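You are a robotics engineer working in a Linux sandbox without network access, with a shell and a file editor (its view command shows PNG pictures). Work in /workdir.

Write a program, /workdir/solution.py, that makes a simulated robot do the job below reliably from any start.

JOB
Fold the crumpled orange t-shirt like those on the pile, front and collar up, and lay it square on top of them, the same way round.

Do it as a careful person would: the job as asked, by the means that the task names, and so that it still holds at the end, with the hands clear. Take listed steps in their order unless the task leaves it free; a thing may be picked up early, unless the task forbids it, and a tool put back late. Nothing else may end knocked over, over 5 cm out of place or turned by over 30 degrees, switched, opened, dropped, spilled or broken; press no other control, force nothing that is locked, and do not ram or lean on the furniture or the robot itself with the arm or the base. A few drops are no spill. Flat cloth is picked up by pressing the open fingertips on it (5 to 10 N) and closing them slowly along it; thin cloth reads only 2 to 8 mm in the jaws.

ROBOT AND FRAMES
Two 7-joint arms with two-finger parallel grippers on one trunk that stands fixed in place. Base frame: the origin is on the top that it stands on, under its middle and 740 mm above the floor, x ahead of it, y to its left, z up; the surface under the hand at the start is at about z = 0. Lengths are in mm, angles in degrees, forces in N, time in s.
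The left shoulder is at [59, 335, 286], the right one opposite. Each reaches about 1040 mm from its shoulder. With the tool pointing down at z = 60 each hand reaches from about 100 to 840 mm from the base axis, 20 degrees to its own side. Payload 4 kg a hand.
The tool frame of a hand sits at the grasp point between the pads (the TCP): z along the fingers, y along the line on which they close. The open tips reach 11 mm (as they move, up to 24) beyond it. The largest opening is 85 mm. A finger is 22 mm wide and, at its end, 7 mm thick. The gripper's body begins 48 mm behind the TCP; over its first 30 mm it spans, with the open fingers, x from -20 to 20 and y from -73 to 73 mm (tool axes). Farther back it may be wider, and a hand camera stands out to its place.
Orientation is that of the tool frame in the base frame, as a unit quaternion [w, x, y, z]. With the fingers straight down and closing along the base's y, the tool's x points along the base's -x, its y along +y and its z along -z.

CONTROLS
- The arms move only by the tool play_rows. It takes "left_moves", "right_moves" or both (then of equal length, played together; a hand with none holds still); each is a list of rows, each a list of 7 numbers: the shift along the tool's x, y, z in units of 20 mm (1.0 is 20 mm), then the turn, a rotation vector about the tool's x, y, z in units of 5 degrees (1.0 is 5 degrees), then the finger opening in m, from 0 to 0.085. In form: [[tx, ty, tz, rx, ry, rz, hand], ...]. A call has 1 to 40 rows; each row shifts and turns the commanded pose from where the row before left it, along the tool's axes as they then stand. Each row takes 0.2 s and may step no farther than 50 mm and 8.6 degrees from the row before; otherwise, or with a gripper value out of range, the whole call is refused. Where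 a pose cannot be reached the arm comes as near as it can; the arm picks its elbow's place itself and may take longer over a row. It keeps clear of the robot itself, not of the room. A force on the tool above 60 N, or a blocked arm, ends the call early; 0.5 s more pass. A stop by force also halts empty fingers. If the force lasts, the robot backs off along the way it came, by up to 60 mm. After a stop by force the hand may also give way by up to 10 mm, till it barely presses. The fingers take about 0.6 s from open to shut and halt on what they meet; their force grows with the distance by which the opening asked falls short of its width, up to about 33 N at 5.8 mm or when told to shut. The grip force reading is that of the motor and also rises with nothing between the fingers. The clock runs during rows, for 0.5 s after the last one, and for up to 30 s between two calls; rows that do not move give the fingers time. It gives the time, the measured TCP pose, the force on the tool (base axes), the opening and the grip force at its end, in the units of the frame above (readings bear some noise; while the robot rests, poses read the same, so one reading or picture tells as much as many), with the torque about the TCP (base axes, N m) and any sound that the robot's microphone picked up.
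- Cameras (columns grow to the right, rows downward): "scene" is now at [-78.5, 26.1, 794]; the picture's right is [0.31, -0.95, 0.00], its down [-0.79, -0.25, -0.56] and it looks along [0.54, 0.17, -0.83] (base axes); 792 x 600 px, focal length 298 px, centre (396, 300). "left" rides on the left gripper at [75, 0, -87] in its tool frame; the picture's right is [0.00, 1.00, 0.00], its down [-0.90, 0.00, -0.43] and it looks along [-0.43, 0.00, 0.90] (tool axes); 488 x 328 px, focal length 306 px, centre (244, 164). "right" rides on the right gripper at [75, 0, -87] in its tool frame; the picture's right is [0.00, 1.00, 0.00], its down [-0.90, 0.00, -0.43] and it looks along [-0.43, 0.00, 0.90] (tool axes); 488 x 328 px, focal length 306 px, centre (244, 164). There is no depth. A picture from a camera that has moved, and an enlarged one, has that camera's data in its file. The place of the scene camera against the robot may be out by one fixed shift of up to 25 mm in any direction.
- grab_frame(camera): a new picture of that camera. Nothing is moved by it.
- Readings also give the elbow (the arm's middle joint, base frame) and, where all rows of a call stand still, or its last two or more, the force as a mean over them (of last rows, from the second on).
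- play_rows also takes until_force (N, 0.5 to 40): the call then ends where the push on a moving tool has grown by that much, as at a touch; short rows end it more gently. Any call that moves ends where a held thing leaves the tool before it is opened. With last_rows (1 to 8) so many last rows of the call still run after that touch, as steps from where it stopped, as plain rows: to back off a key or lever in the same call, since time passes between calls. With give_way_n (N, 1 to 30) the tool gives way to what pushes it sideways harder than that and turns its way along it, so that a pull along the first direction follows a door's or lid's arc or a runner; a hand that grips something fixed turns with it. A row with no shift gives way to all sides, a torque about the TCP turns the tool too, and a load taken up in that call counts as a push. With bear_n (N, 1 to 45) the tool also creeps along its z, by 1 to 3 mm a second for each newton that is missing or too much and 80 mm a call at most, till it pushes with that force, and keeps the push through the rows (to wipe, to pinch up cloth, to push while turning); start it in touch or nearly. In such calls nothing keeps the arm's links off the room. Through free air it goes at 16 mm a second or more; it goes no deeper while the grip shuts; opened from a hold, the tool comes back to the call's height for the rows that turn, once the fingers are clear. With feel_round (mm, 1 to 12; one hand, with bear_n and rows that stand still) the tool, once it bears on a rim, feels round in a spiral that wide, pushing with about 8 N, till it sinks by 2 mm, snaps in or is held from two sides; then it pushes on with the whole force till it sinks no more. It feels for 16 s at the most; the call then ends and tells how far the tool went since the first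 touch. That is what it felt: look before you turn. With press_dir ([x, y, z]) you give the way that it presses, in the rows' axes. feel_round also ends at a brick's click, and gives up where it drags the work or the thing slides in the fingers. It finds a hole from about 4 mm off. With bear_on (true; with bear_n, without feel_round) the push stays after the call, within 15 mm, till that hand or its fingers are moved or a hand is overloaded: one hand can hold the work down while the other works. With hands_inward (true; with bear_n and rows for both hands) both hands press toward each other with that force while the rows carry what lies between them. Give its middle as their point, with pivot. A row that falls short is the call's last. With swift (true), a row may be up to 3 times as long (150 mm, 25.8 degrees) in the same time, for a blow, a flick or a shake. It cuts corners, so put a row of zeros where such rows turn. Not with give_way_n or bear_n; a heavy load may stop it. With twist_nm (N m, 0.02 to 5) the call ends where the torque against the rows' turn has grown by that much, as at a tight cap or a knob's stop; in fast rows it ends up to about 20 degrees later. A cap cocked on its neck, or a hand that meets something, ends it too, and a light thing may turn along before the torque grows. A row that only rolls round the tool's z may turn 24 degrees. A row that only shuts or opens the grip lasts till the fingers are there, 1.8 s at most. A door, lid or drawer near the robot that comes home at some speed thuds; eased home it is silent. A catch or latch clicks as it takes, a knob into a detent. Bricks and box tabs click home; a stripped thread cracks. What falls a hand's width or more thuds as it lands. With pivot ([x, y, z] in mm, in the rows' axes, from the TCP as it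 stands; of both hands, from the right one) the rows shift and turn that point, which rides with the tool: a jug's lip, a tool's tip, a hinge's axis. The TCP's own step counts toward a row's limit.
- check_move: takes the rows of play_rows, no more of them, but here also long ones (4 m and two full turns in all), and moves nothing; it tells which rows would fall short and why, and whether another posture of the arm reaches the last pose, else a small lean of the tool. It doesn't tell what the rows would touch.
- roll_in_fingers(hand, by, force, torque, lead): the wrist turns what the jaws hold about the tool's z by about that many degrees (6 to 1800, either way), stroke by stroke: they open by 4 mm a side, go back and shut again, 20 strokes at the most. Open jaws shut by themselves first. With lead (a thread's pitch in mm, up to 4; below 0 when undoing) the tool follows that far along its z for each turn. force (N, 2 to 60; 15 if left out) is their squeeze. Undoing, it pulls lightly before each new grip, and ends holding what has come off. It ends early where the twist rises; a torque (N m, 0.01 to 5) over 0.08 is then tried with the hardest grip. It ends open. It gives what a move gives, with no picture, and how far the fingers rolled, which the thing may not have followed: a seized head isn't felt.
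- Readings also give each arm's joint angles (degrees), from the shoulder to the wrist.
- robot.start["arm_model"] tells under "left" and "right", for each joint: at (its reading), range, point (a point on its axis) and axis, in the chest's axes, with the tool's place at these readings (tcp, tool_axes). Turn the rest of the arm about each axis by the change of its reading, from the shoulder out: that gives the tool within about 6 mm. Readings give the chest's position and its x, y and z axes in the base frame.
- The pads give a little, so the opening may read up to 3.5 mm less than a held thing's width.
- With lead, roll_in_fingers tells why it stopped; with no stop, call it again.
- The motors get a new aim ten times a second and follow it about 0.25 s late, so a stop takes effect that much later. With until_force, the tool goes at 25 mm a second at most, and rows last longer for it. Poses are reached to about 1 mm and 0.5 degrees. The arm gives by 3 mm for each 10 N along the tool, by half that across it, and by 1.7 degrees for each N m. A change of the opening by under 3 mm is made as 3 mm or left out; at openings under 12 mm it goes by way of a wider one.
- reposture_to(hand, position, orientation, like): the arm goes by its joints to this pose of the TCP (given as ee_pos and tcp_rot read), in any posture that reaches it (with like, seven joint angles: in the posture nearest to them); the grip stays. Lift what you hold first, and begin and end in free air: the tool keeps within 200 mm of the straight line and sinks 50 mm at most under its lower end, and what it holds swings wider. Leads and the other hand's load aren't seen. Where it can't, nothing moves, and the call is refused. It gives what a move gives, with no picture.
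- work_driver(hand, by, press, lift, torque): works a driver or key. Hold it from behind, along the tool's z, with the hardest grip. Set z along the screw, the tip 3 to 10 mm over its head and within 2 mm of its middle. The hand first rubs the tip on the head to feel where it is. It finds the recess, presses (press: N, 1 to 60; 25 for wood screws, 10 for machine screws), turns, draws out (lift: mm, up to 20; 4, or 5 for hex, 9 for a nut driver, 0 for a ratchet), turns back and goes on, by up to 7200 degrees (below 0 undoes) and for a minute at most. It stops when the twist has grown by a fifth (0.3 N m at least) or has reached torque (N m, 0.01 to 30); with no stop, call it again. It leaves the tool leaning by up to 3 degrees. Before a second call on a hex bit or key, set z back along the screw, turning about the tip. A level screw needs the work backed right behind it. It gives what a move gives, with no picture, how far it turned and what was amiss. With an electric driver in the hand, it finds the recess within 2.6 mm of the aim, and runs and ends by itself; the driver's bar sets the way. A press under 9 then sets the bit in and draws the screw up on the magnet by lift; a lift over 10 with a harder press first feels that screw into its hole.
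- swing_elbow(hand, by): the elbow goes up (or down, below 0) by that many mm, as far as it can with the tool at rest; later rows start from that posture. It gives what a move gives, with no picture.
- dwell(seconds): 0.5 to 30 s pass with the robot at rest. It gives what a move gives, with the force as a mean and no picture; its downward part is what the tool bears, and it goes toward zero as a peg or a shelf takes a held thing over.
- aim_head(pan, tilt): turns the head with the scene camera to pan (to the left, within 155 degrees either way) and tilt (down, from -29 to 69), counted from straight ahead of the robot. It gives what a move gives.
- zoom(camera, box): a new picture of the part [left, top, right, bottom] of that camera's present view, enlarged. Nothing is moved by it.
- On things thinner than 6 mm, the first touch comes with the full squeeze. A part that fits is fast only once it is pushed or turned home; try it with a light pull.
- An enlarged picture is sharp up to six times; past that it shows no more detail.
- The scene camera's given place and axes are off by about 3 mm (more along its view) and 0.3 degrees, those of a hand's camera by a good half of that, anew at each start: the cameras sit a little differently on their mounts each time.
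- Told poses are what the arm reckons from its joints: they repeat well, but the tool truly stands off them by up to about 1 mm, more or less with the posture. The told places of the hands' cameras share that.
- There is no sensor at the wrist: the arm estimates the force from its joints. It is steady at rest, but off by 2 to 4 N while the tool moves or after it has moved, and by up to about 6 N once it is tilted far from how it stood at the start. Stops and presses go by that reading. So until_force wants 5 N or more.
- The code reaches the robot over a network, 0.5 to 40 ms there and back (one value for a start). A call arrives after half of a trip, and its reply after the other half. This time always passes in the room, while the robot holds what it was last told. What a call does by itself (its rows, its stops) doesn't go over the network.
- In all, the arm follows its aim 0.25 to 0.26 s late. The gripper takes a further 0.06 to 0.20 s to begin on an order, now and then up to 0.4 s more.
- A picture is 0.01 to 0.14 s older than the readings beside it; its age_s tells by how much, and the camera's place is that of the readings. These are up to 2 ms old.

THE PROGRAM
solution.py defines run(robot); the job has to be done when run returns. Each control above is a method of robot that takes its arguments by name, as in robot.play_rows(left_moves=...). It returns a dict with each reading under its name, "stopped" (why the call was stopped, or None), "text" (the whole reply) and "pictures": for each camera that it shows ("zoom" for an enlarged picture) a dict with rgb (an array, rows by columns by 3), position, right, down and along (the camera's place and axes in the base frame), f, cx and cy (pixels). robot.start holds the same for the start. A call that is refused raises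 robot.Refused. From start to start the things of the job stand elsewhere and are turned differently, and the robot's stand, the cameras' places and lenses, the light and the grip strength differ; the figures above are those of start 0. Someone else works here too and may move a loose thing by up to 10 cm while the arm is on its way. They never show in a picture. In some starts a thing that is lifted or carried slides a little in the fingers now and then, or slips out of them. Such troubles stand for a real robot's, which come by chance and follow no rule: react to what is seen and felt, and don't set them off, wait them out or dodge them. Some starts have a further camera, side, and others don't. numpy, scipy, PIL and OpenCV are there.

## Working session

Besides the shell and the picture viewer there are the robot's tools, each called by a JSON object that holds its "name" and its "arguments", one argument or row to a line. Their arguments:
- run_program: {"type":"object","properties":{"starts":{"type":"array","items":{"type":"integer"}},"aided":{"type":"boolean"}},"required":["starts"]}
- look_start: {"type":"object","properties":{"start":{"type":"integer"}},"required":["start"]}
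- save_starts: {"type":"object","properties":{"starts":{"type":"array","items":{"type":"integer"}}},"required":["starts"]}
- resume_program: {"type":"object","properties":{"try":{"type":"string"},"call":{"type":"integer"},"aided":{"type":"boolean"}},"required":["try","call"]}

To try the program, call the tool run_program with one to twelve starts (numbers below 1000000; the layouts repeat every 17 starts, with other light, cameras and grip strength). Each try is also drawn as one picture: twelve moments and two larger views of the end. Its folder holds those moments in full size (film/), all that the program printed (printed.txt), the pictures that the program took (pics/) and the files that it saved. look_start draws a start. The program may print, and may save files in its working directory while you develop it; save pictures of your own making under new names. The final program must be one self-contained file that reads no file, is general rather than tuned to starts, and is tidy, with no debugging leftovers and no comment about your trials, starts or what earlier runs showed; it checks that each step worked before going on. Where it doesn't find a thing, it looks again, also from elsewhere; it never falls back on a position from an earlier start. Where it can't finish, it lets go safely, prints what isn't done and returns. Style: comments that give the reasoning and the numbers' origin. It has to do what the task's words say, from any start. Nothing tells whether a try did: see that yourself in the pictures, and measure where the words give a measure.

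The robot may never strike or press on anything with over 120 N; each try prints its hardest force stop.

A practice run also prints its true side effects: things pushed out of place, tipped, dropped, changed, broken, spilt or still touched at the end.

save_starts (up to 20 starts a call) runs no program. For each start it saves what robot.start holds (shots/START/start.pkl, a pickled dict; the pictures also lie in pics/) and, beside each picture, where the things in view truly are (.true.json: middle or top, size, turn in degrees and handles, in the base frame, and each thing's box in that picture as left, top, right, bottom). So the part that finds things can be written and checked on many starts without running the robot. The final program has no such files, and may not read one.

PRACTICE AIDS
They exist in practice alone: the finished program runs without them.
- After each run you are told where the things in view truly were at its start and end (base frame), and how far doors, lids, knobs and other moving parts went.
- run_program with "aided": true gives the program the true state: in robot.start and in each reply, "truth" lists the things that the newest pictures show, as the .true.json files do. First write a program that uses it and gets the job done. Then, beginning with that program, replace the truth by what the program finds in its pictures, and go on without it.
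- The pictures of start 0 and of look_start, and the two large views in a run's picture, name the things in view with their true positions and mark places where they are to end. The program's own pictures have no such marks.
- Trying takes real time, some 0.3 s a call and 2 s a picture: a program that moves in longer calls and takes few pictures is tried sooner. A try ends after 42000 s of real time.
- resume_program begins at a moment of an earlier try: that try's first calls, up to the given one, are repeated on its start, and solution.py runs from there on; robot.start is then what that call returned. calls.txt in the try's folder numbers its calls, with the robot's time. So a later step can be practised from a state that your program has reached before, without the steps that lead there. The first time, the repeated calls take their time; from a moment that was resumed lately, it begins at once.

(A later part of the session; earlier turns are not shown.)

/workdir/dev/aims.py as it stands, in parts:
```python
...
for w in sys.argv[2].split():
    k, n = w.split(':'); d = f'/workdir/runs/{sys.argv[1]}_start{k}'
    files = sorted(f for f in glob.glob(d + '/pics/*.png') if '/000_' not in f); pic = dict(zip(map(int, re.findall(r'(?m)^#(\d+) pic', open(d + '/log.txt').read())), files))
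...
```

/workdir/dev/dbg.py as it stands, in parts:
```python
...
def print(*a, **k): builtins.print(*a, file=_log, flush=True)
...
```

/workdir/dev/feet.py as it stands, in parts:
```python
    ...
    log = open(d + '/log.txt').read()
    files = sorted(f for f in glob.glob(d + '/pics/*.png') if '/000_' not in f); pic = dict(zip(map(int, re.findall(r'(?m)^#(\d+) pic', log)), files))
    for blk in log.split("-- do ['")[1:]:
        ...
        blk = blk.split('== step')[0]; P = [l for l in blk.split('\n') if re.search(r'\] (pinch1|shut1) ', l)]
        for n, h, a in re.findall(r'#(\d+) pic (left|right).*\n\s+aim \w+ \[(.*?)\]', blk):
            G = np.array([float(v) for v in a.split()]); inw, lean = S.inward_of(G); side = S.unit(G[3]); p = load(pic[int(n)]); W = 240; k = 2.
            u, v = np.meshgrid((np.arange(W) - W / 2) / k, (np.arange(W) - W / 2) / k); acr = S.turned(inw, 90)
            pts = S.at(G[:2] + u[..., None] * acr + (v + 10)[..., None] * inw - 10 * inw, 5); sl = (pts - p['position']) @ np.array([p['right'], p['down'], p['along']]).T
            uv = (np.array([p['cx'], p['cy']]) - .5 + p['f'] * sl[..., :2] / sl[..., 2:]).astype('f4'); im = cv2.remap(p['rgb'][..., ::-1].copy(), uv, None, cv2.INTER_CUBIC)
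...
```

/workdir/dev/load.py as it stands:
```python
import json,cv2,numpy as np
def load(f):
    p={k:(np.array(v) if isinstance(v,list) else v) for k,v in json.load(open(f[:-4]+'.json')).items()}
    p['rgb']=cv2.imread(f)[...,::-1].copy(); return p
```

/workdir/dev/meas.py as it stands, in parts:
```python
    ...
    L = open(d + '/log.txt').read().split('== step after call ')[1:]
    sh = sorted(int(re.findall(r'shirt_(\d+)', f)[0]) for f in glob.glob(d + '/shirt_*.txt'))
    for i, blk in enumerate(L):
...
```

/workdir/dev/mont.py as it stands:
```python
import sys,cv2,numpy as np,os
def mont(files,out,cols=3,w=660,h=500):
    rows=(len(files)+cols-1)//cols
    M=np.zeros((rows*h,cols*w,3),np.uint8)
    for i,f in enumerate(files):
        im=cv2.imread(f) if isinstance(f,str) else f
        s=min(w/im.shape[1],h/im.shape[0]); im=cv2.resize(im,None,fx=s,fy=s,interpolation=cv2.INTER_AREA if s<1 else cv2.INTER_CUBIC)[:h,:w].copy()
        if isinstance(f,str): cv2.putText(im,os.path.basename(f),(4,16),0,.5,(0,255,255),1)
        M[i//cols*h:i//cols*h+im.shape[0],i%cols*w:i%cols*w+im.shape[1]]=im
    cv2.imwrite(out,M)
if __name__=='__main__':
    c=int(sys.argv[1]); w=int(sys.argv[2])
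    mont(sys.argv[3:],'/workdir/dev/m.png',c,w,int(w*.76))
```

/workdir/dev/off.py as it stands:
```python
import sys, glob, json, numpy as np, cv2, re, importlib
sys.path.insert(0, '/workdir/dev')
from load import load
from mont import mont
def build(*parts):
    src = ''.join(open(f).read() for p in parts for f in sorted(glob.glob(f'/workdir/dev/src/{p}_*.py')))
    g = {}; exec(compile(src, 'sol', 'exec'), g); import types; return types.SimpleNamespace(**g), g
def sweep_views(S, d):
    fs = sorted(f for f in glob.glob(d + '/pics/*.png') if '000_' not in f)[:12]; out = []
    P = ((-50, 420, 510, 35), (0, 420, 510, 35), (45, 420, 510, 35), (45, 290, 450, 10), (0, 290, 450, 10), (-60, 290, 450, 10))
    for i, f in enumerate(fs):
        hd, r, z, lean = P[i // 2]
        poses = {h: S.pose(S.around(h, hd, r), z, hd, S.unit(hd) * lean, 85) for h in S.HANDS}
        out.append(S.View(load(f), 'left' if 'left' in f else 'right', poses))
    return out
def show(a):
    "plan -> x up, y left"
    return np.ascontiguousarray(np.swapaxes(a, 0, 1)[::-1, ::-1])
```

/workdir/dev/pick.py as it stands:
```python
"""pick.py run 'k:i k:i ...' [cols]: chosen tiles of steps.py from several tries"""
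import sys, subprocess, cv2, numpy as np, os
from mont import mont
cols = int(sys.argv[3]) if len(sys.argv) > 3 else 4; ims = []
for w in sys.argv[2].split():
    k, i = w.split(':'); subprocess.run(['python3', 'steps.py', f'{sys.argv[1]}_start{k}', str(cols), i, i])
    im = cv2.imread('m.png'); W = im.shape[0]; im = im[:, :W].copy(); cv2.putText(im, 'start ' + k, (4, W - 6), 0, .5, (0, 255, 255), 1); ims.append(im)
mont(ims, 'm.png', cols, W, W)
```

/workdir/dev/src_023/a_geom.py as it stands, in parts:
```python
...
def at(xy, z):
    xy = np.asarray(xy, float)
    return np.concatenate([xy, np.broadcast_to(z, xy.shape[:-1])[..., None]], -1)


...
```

View /workdir/dev/m.png

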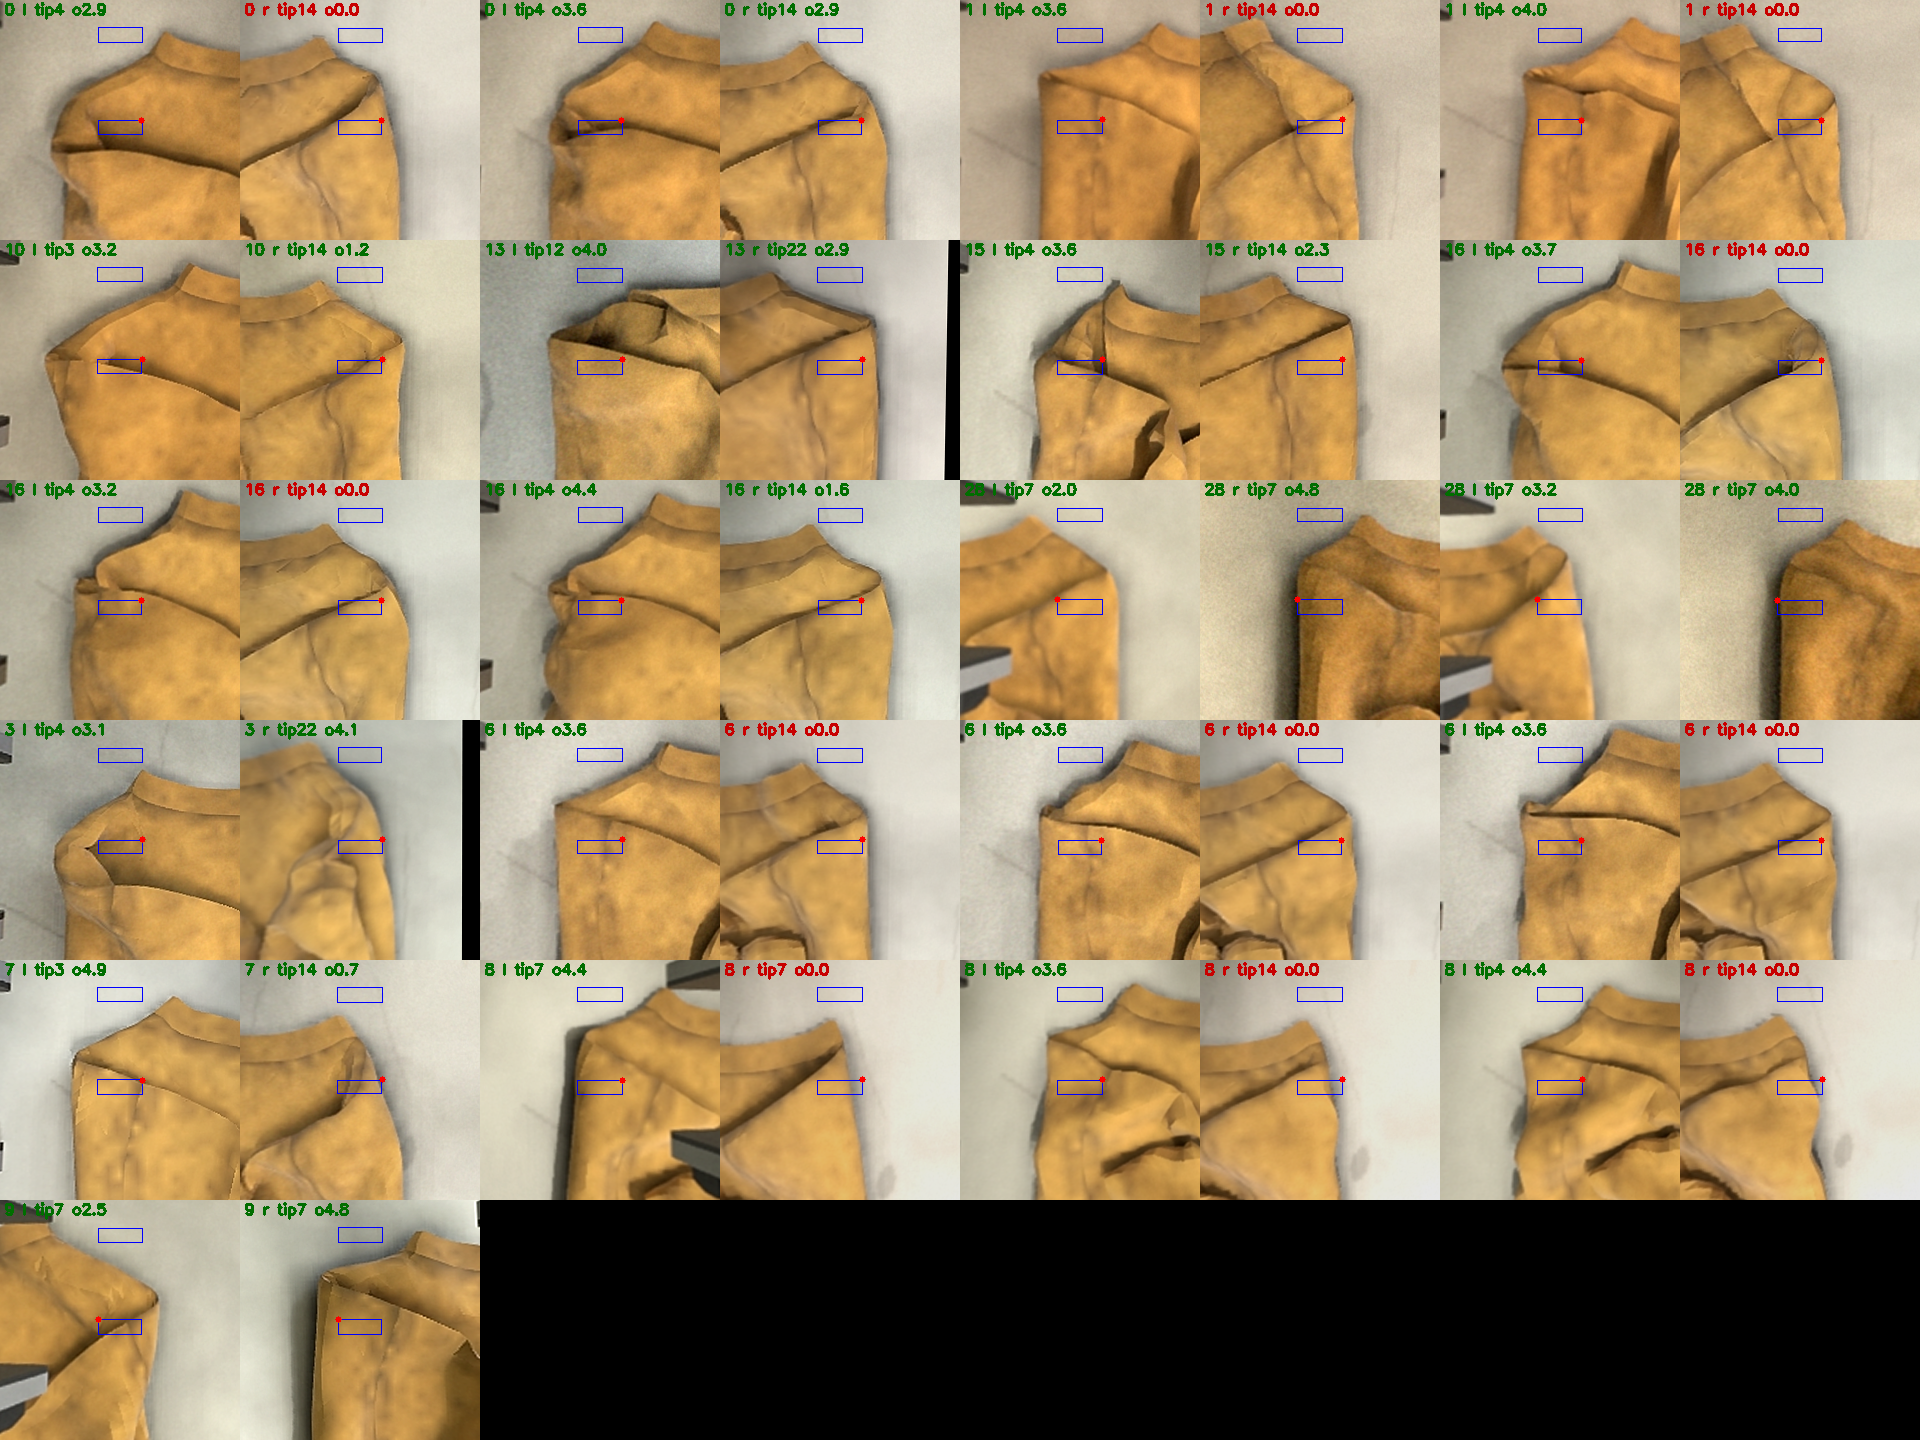

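```bash
cd /workdir/dev; python3 meas.py 023 "half stack" | cut -c4-; for s in 0 3 15 9 10 16 28 7 13 1 6 8; do echo -n "$s: "; python3 - <<EOF
import re
L = open('/workdir/runs/023_start$s/log.txt').read().split('== step after call ')[1:]
print([(i, re.findall(r"-- do \['(\w+)", b)[-1:], 'T' * ('Trying' in b)) for i, b in enumerate(L) if re.search("do \['(half|stack)", b)])
EOF
done; grep -A12 "do \['half'\]" ../runs/023_start28/log.txt | cut -c1-330 | head -14
```

```text
_start0 10 half [217. 209.] full [226. 230.] out [ 3.  4.  5. 16.] in 17 p10 9 stray 18 fill 0.939
_start13 9 half [206. 202.] full [211. 209.] out [1. 1. 4. 6.] in 6 p10 4 stray 8 fill 0.977
_start13 10 stack [200. 211.] full [206. 220.] out [2. 7. 4. 2.] in 12 p10 6 stray 10 fill 0.961
_start15 12 half [191. 210.] full [194. 234.] out [ 1.  3.  2. 21.] in 8 p10 2 stray 24 fill 0.985
_start3 8 half [200. 204.] full [207. 228.] out [ 1.  1.  6. 22.] in 9 p10 3 stray 23 fill 0.976
_start7 9 half [207. 212.] full [216. 228.] out [ 3. 11.  6.  5.] in 13 p10 6 stray 12 fill 0.955
_start7 10 stack [243. 222.] full [273. 274.] out [13. 29. 17. 24.] in 50 p10 34 stray 34 fill 0.824
_start9 10 half [213. 210.] full [224. 215.] out [9. 4. 1. 2.] in 18 p10 8 stray 10 fill 0.946
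0: [(8, ['half'], 'T'), (9, ['half'], '')]
3: [(7, ['half'], '')]
15: [(11, ['half'], '')]
9: [(9, ['half'], '')]
10: [(10, ['half'], 'T')]
16: [(15, ['half'], 'T'), (16, ['half'], 'T'), (17, ['half'], 'T')]
28: [(7, ['half'], 'T'), (17, ['half'], '')]
7: [(8, ['half'], ''), (9, ['stack'], '')]
13: [(8, ['half'], ''), (9, ['stack'], '')]
1: [(8, ['half'], 'T'), (9, ['half'], 'T')]
6: [(10, ['half'], 'T'), (11, ['half'], 'T'), (12, ['half'], 'T')]
8: [(9, ['half'], 'T'), (10, ['half'], 'T'), (11, ['half'], 'T')]
-- do ['half'] t=274.1 rating 0.5
#121 [2836s t=277.6 cpu0.4] approach12  [248,-278,120] F[0,0,0] o39.2 g0 q[63,63,-29,41,21,86,114] | [392,-318,120] F[2,-1,-1] o39.2 g0 q[-11,24,-10,117,-2,45,-11]
#122 [2837s t=279.7 cpu0.0] straighten0  [249,-278,120] F[-1,0,0] o39.2 g0 q[71,61,-1,41,-3,85,124] | [392,-318,120] F[2,-1,-1] o39.2 g0 q[-10,24,-10,117,-2,45,-12]
#123 pic left cpu0.0 own [[366, 119, 16], [455, 88, 12], [379, -245, 22], [275, -202, 30]] neck [316.0, -306.0, 2.0] open 0.55 top 33.0
   aim left [ 250. -261.    2.  166.   -6.    6.   39.] moved -5
#124 pic right cpu0.0 own [[366, 119, 16], [455, 88, 12], [379, -245, 22], [275, -202, 30]] neck [316.0, -306.0, 2.0] open 0.55 top 33.0
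   aim right [ 394. -299.    2.  346.   -6.    6.   39.] moved -3
#125 [2846s t=281.1 cpu0.0] pinch4  [248,-282,26] F[0,0,4] o39.2 g1 q[70,67,-2,45,-2,75,124] | [392,-320,26] F[1,0,4] o39.2 g0 q[-9,37,-8,122,-1,27,-11]
#126 [2877s t=283.0 cpu0.0] pinch7  [252,-265,28] F[-1,-3,7] o12.0 g0 q[70,64,-2,52,-2,71,124] | [397,-302,27] F[2,-3,4] o12.5 g0 q[-6,37,-8,121,-2,28,-13]
#127 [2989s t=288.6 cpu0.0] pinch1  [252,-263,28] F[0,1,8] o2.0 g4 q[70,64,-2,52,-1,71,124] | [398,-300,28] F[3,0,5] o4.8 g8 q[-6,37,-8,122,-2,27,-13]
#128 [3009s t=289.8 cpu0.0] lead16 stopped in row 4 (left hand): the held thing left the tool; the commanded pose is now the measured one [267,-194,81] F[1,-1,0] o0.0 g32 q[66,50,-3,72,0,63,126] | [418,-232,83] F[1,-1,-1] o4.0 g5 q[5,34,-7,108,-3,48,-24]
Trying again: a move ended early: stopped in row 4 (left hand): the held thing left the tool; the commanded pose is now the measured one
#129 [3019s t=290.5 cpu0.0] let_go1  [267,-194,82] F[0,-1,0] o0.0 g32 q[66,50,-3,71,0,63,126] | [418,-233,83] F[1,-1,-1] o4.0 g5 q[5,34,-7,108,-3,48,-24]
--<stdin>:3: SyntaxWarning: invalid escape sequence '\['
<stdin>:3: SyntaxWarning: invalid escape sequence '\['
<stdin>:3: SyntaxWarning: invalid escape sequence '\['
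<stdin>:3: SyntaxWarning: invalid escape sequence '\['
<stdin>:3: SyntaxWarning: invalid escape sequence '\['
<stdin>:3: SyntaxWarning: invalid escape sequence '\['
<stdin>:3: SyntaxWarning: invalid escape sequence '\['
<stdin>:3: SyntaxWarning: invalid escape sequence '\['
<stdin>:3: SyntaxWarning: invalid escape sequence '\['
<stdin>:3: SyntaxWarning: invalid escape sequence '\['
<stdin>:3: SyntaxWarning: invalid escape sequence '\['
<stdin>:3: SyntaxWarning: invalid escape sequence '\['
```

```bash
cd /workdir/dev; SZ=380 python3 pick.py 023 "0:9 0:10 3:7 3:8 15:11 15:12 9:9 9:10 7:8 7:9 7:10 13:8 13:9 13:10 10:11 28:8 16:18 1:10 6:13 8:12" 5
```

```text
(no output)
```

View /workdir/dev/m.png

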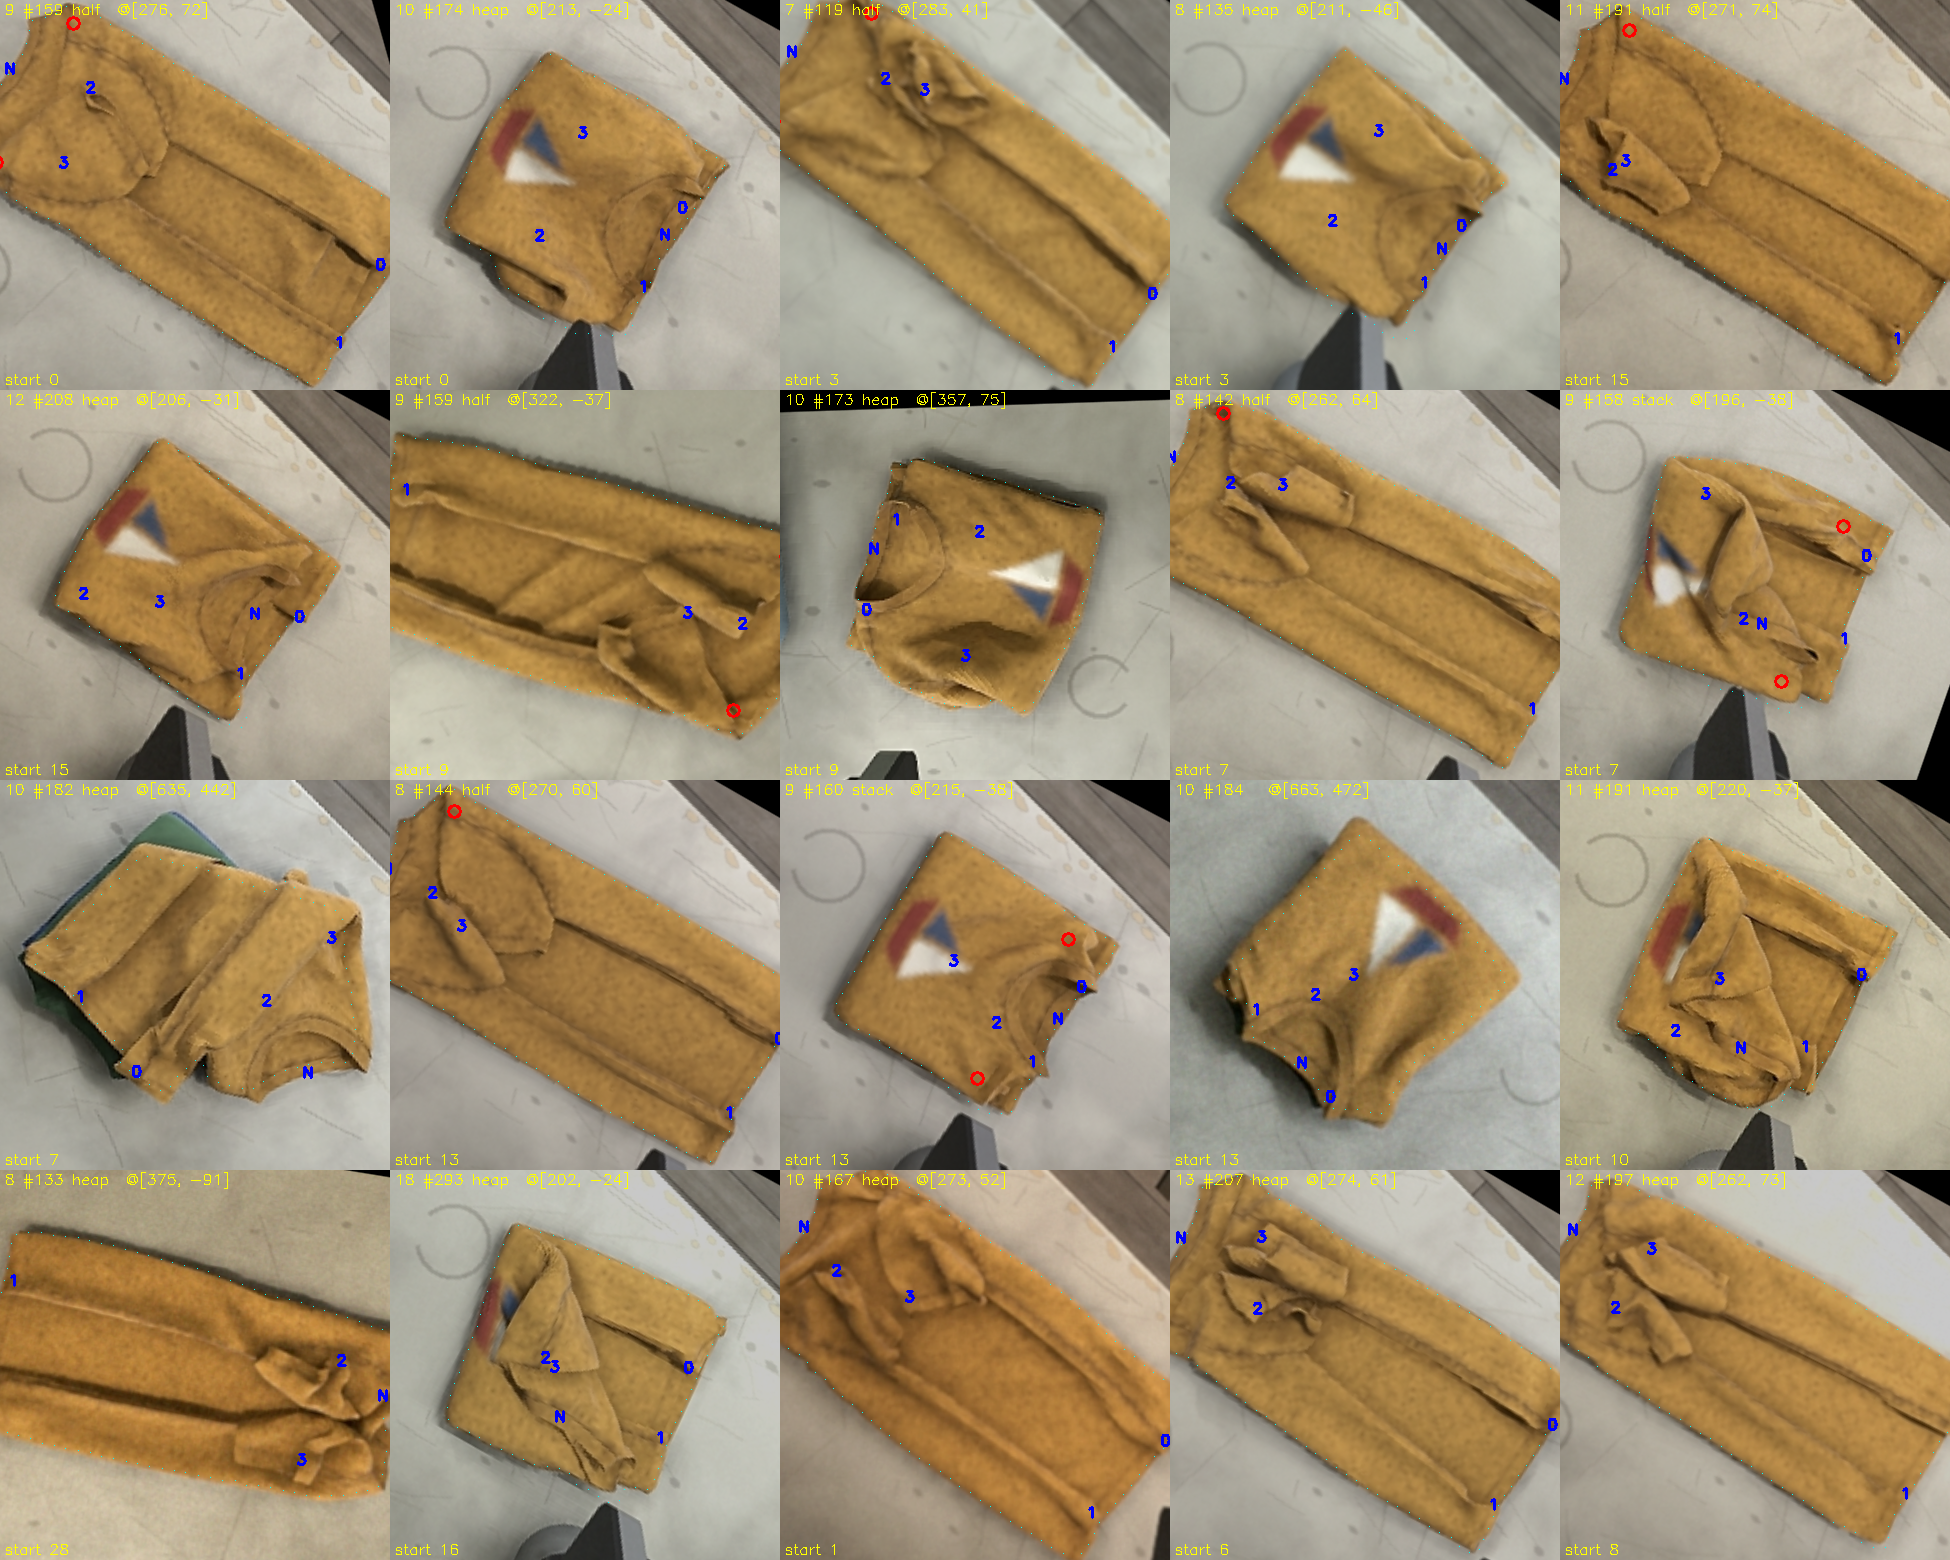

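```bash
cd /workdir/dev; cat > masks.py <<'EOF'
"""masks.py run 'k:step ...': the pictures of a step with the outline and the orange mask"""
from off import *
S, g = build('[a-i]'); ims = []
for w in sys.argv[2].split():
    k, i = w.split(':'); d = f'/workdir/runs/{sys.argv[1]}_start{k}'; log = open(d + '/log.txt').read()
    files = sorted(f for f in glob.glob(d + '/pics/*.png') if '/000_' not in f); pic = dict(zip(map(int, re.findall(r'(?m)^#(\d+) pic', log)), files))
    blk = log.split('== step after call ')[1:][int(i)]; c0 = int(blk.split()[0])
    s = min(n for n in (int(re.findall(r'shirt_(\d+)', f)[0]) for f in glob.glob(d + '/shirt_*.txt')) if n > c0); o = np.loadtxt(f'{d}/shirt_{s}.txt').reshape(-1, 2)
    for n, h in re.findall(r'#(\d+) pic (left|right)', blk):
        if int(n) > s: break
        p = load(pic[int(n)]); im = cv2.resize(p['rgb'][..., ::-1], None, fx=2, fy=2, interpolation=cv2.INTER_CUBIC)
        sl = (S.at(o, 4) - p['position']) @ np.array([p['right'], p['down'], p['along']]).T; uv = 2 * (np.array([p['cx'], p['cy']]) + p['f'] * sl[:, :2] / sl[:, 2:])
        for q in uv: cv2.circle(im, tuple(int(x) for x in q), 1, (255, 0, 0), -1)
        cv2.putText(im, f"{w} #{n} {h} eye {np.round(p['position'])}", (4, 20), 0, .7, (0, 0, 255), 2); ims.append(im)
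mont(ims, 'm.png', 2, 976, 656)
EOF
python3 masks.py 023 "3:8 15:12 0:10"; python3 - <<'EOF'
import json, glob
f = sorted(glob.glob('/workdir/shots/0/pics/*scene.true.json'))[0]
print([t for t in json.load(open(f)) if 'small t' in t['name']][0] if isinstance(json.load(open(f)), list) else json.load(open(f)))
EOF
```

```text
{'time_s': 0.0, 'things': [{'name': 'small t-shirt', 'centre': [428.0, 216.0, 24.0], 'corners': [[334.0, 260.0, 21.0], [361.0, 115.0, 27.0], [531.0, 154.0, 3.0], [447.0, 342.0, 7.0]], 'top_z': 68.0, 'own_corners': [[401.0, 156.0, 1.0], [504.0, 195.0, 1.0], [391.0, 270.0, 1.0], [475.0, 189.0, 11.0]], 'lies_open': 0.22, 'neck': [387.0, 221.0, 2.0], 'box': [344, 268, 415, 324]}, {'name': 'folded small t-shirt', 'centre': [655.0, 484.0, 31.0], 'size': [189.0, 229.0, 21.0], 'yaw': 46.0, 'tilt': 0, 'foot_top_z': [21.0, 42.0], 'box': [303, 206, 371, 252]}, {'name': 'folded small t-shirt', 'centre': [661.0, 489.0, 10.0], 'size': [189.0, 229.0, 21.0], 'yaw': 44.0, 'tilt': 0, 'foot_top_z': [-2.0, 22.0], 'box': [305, 232, 371, 254]}]}
```

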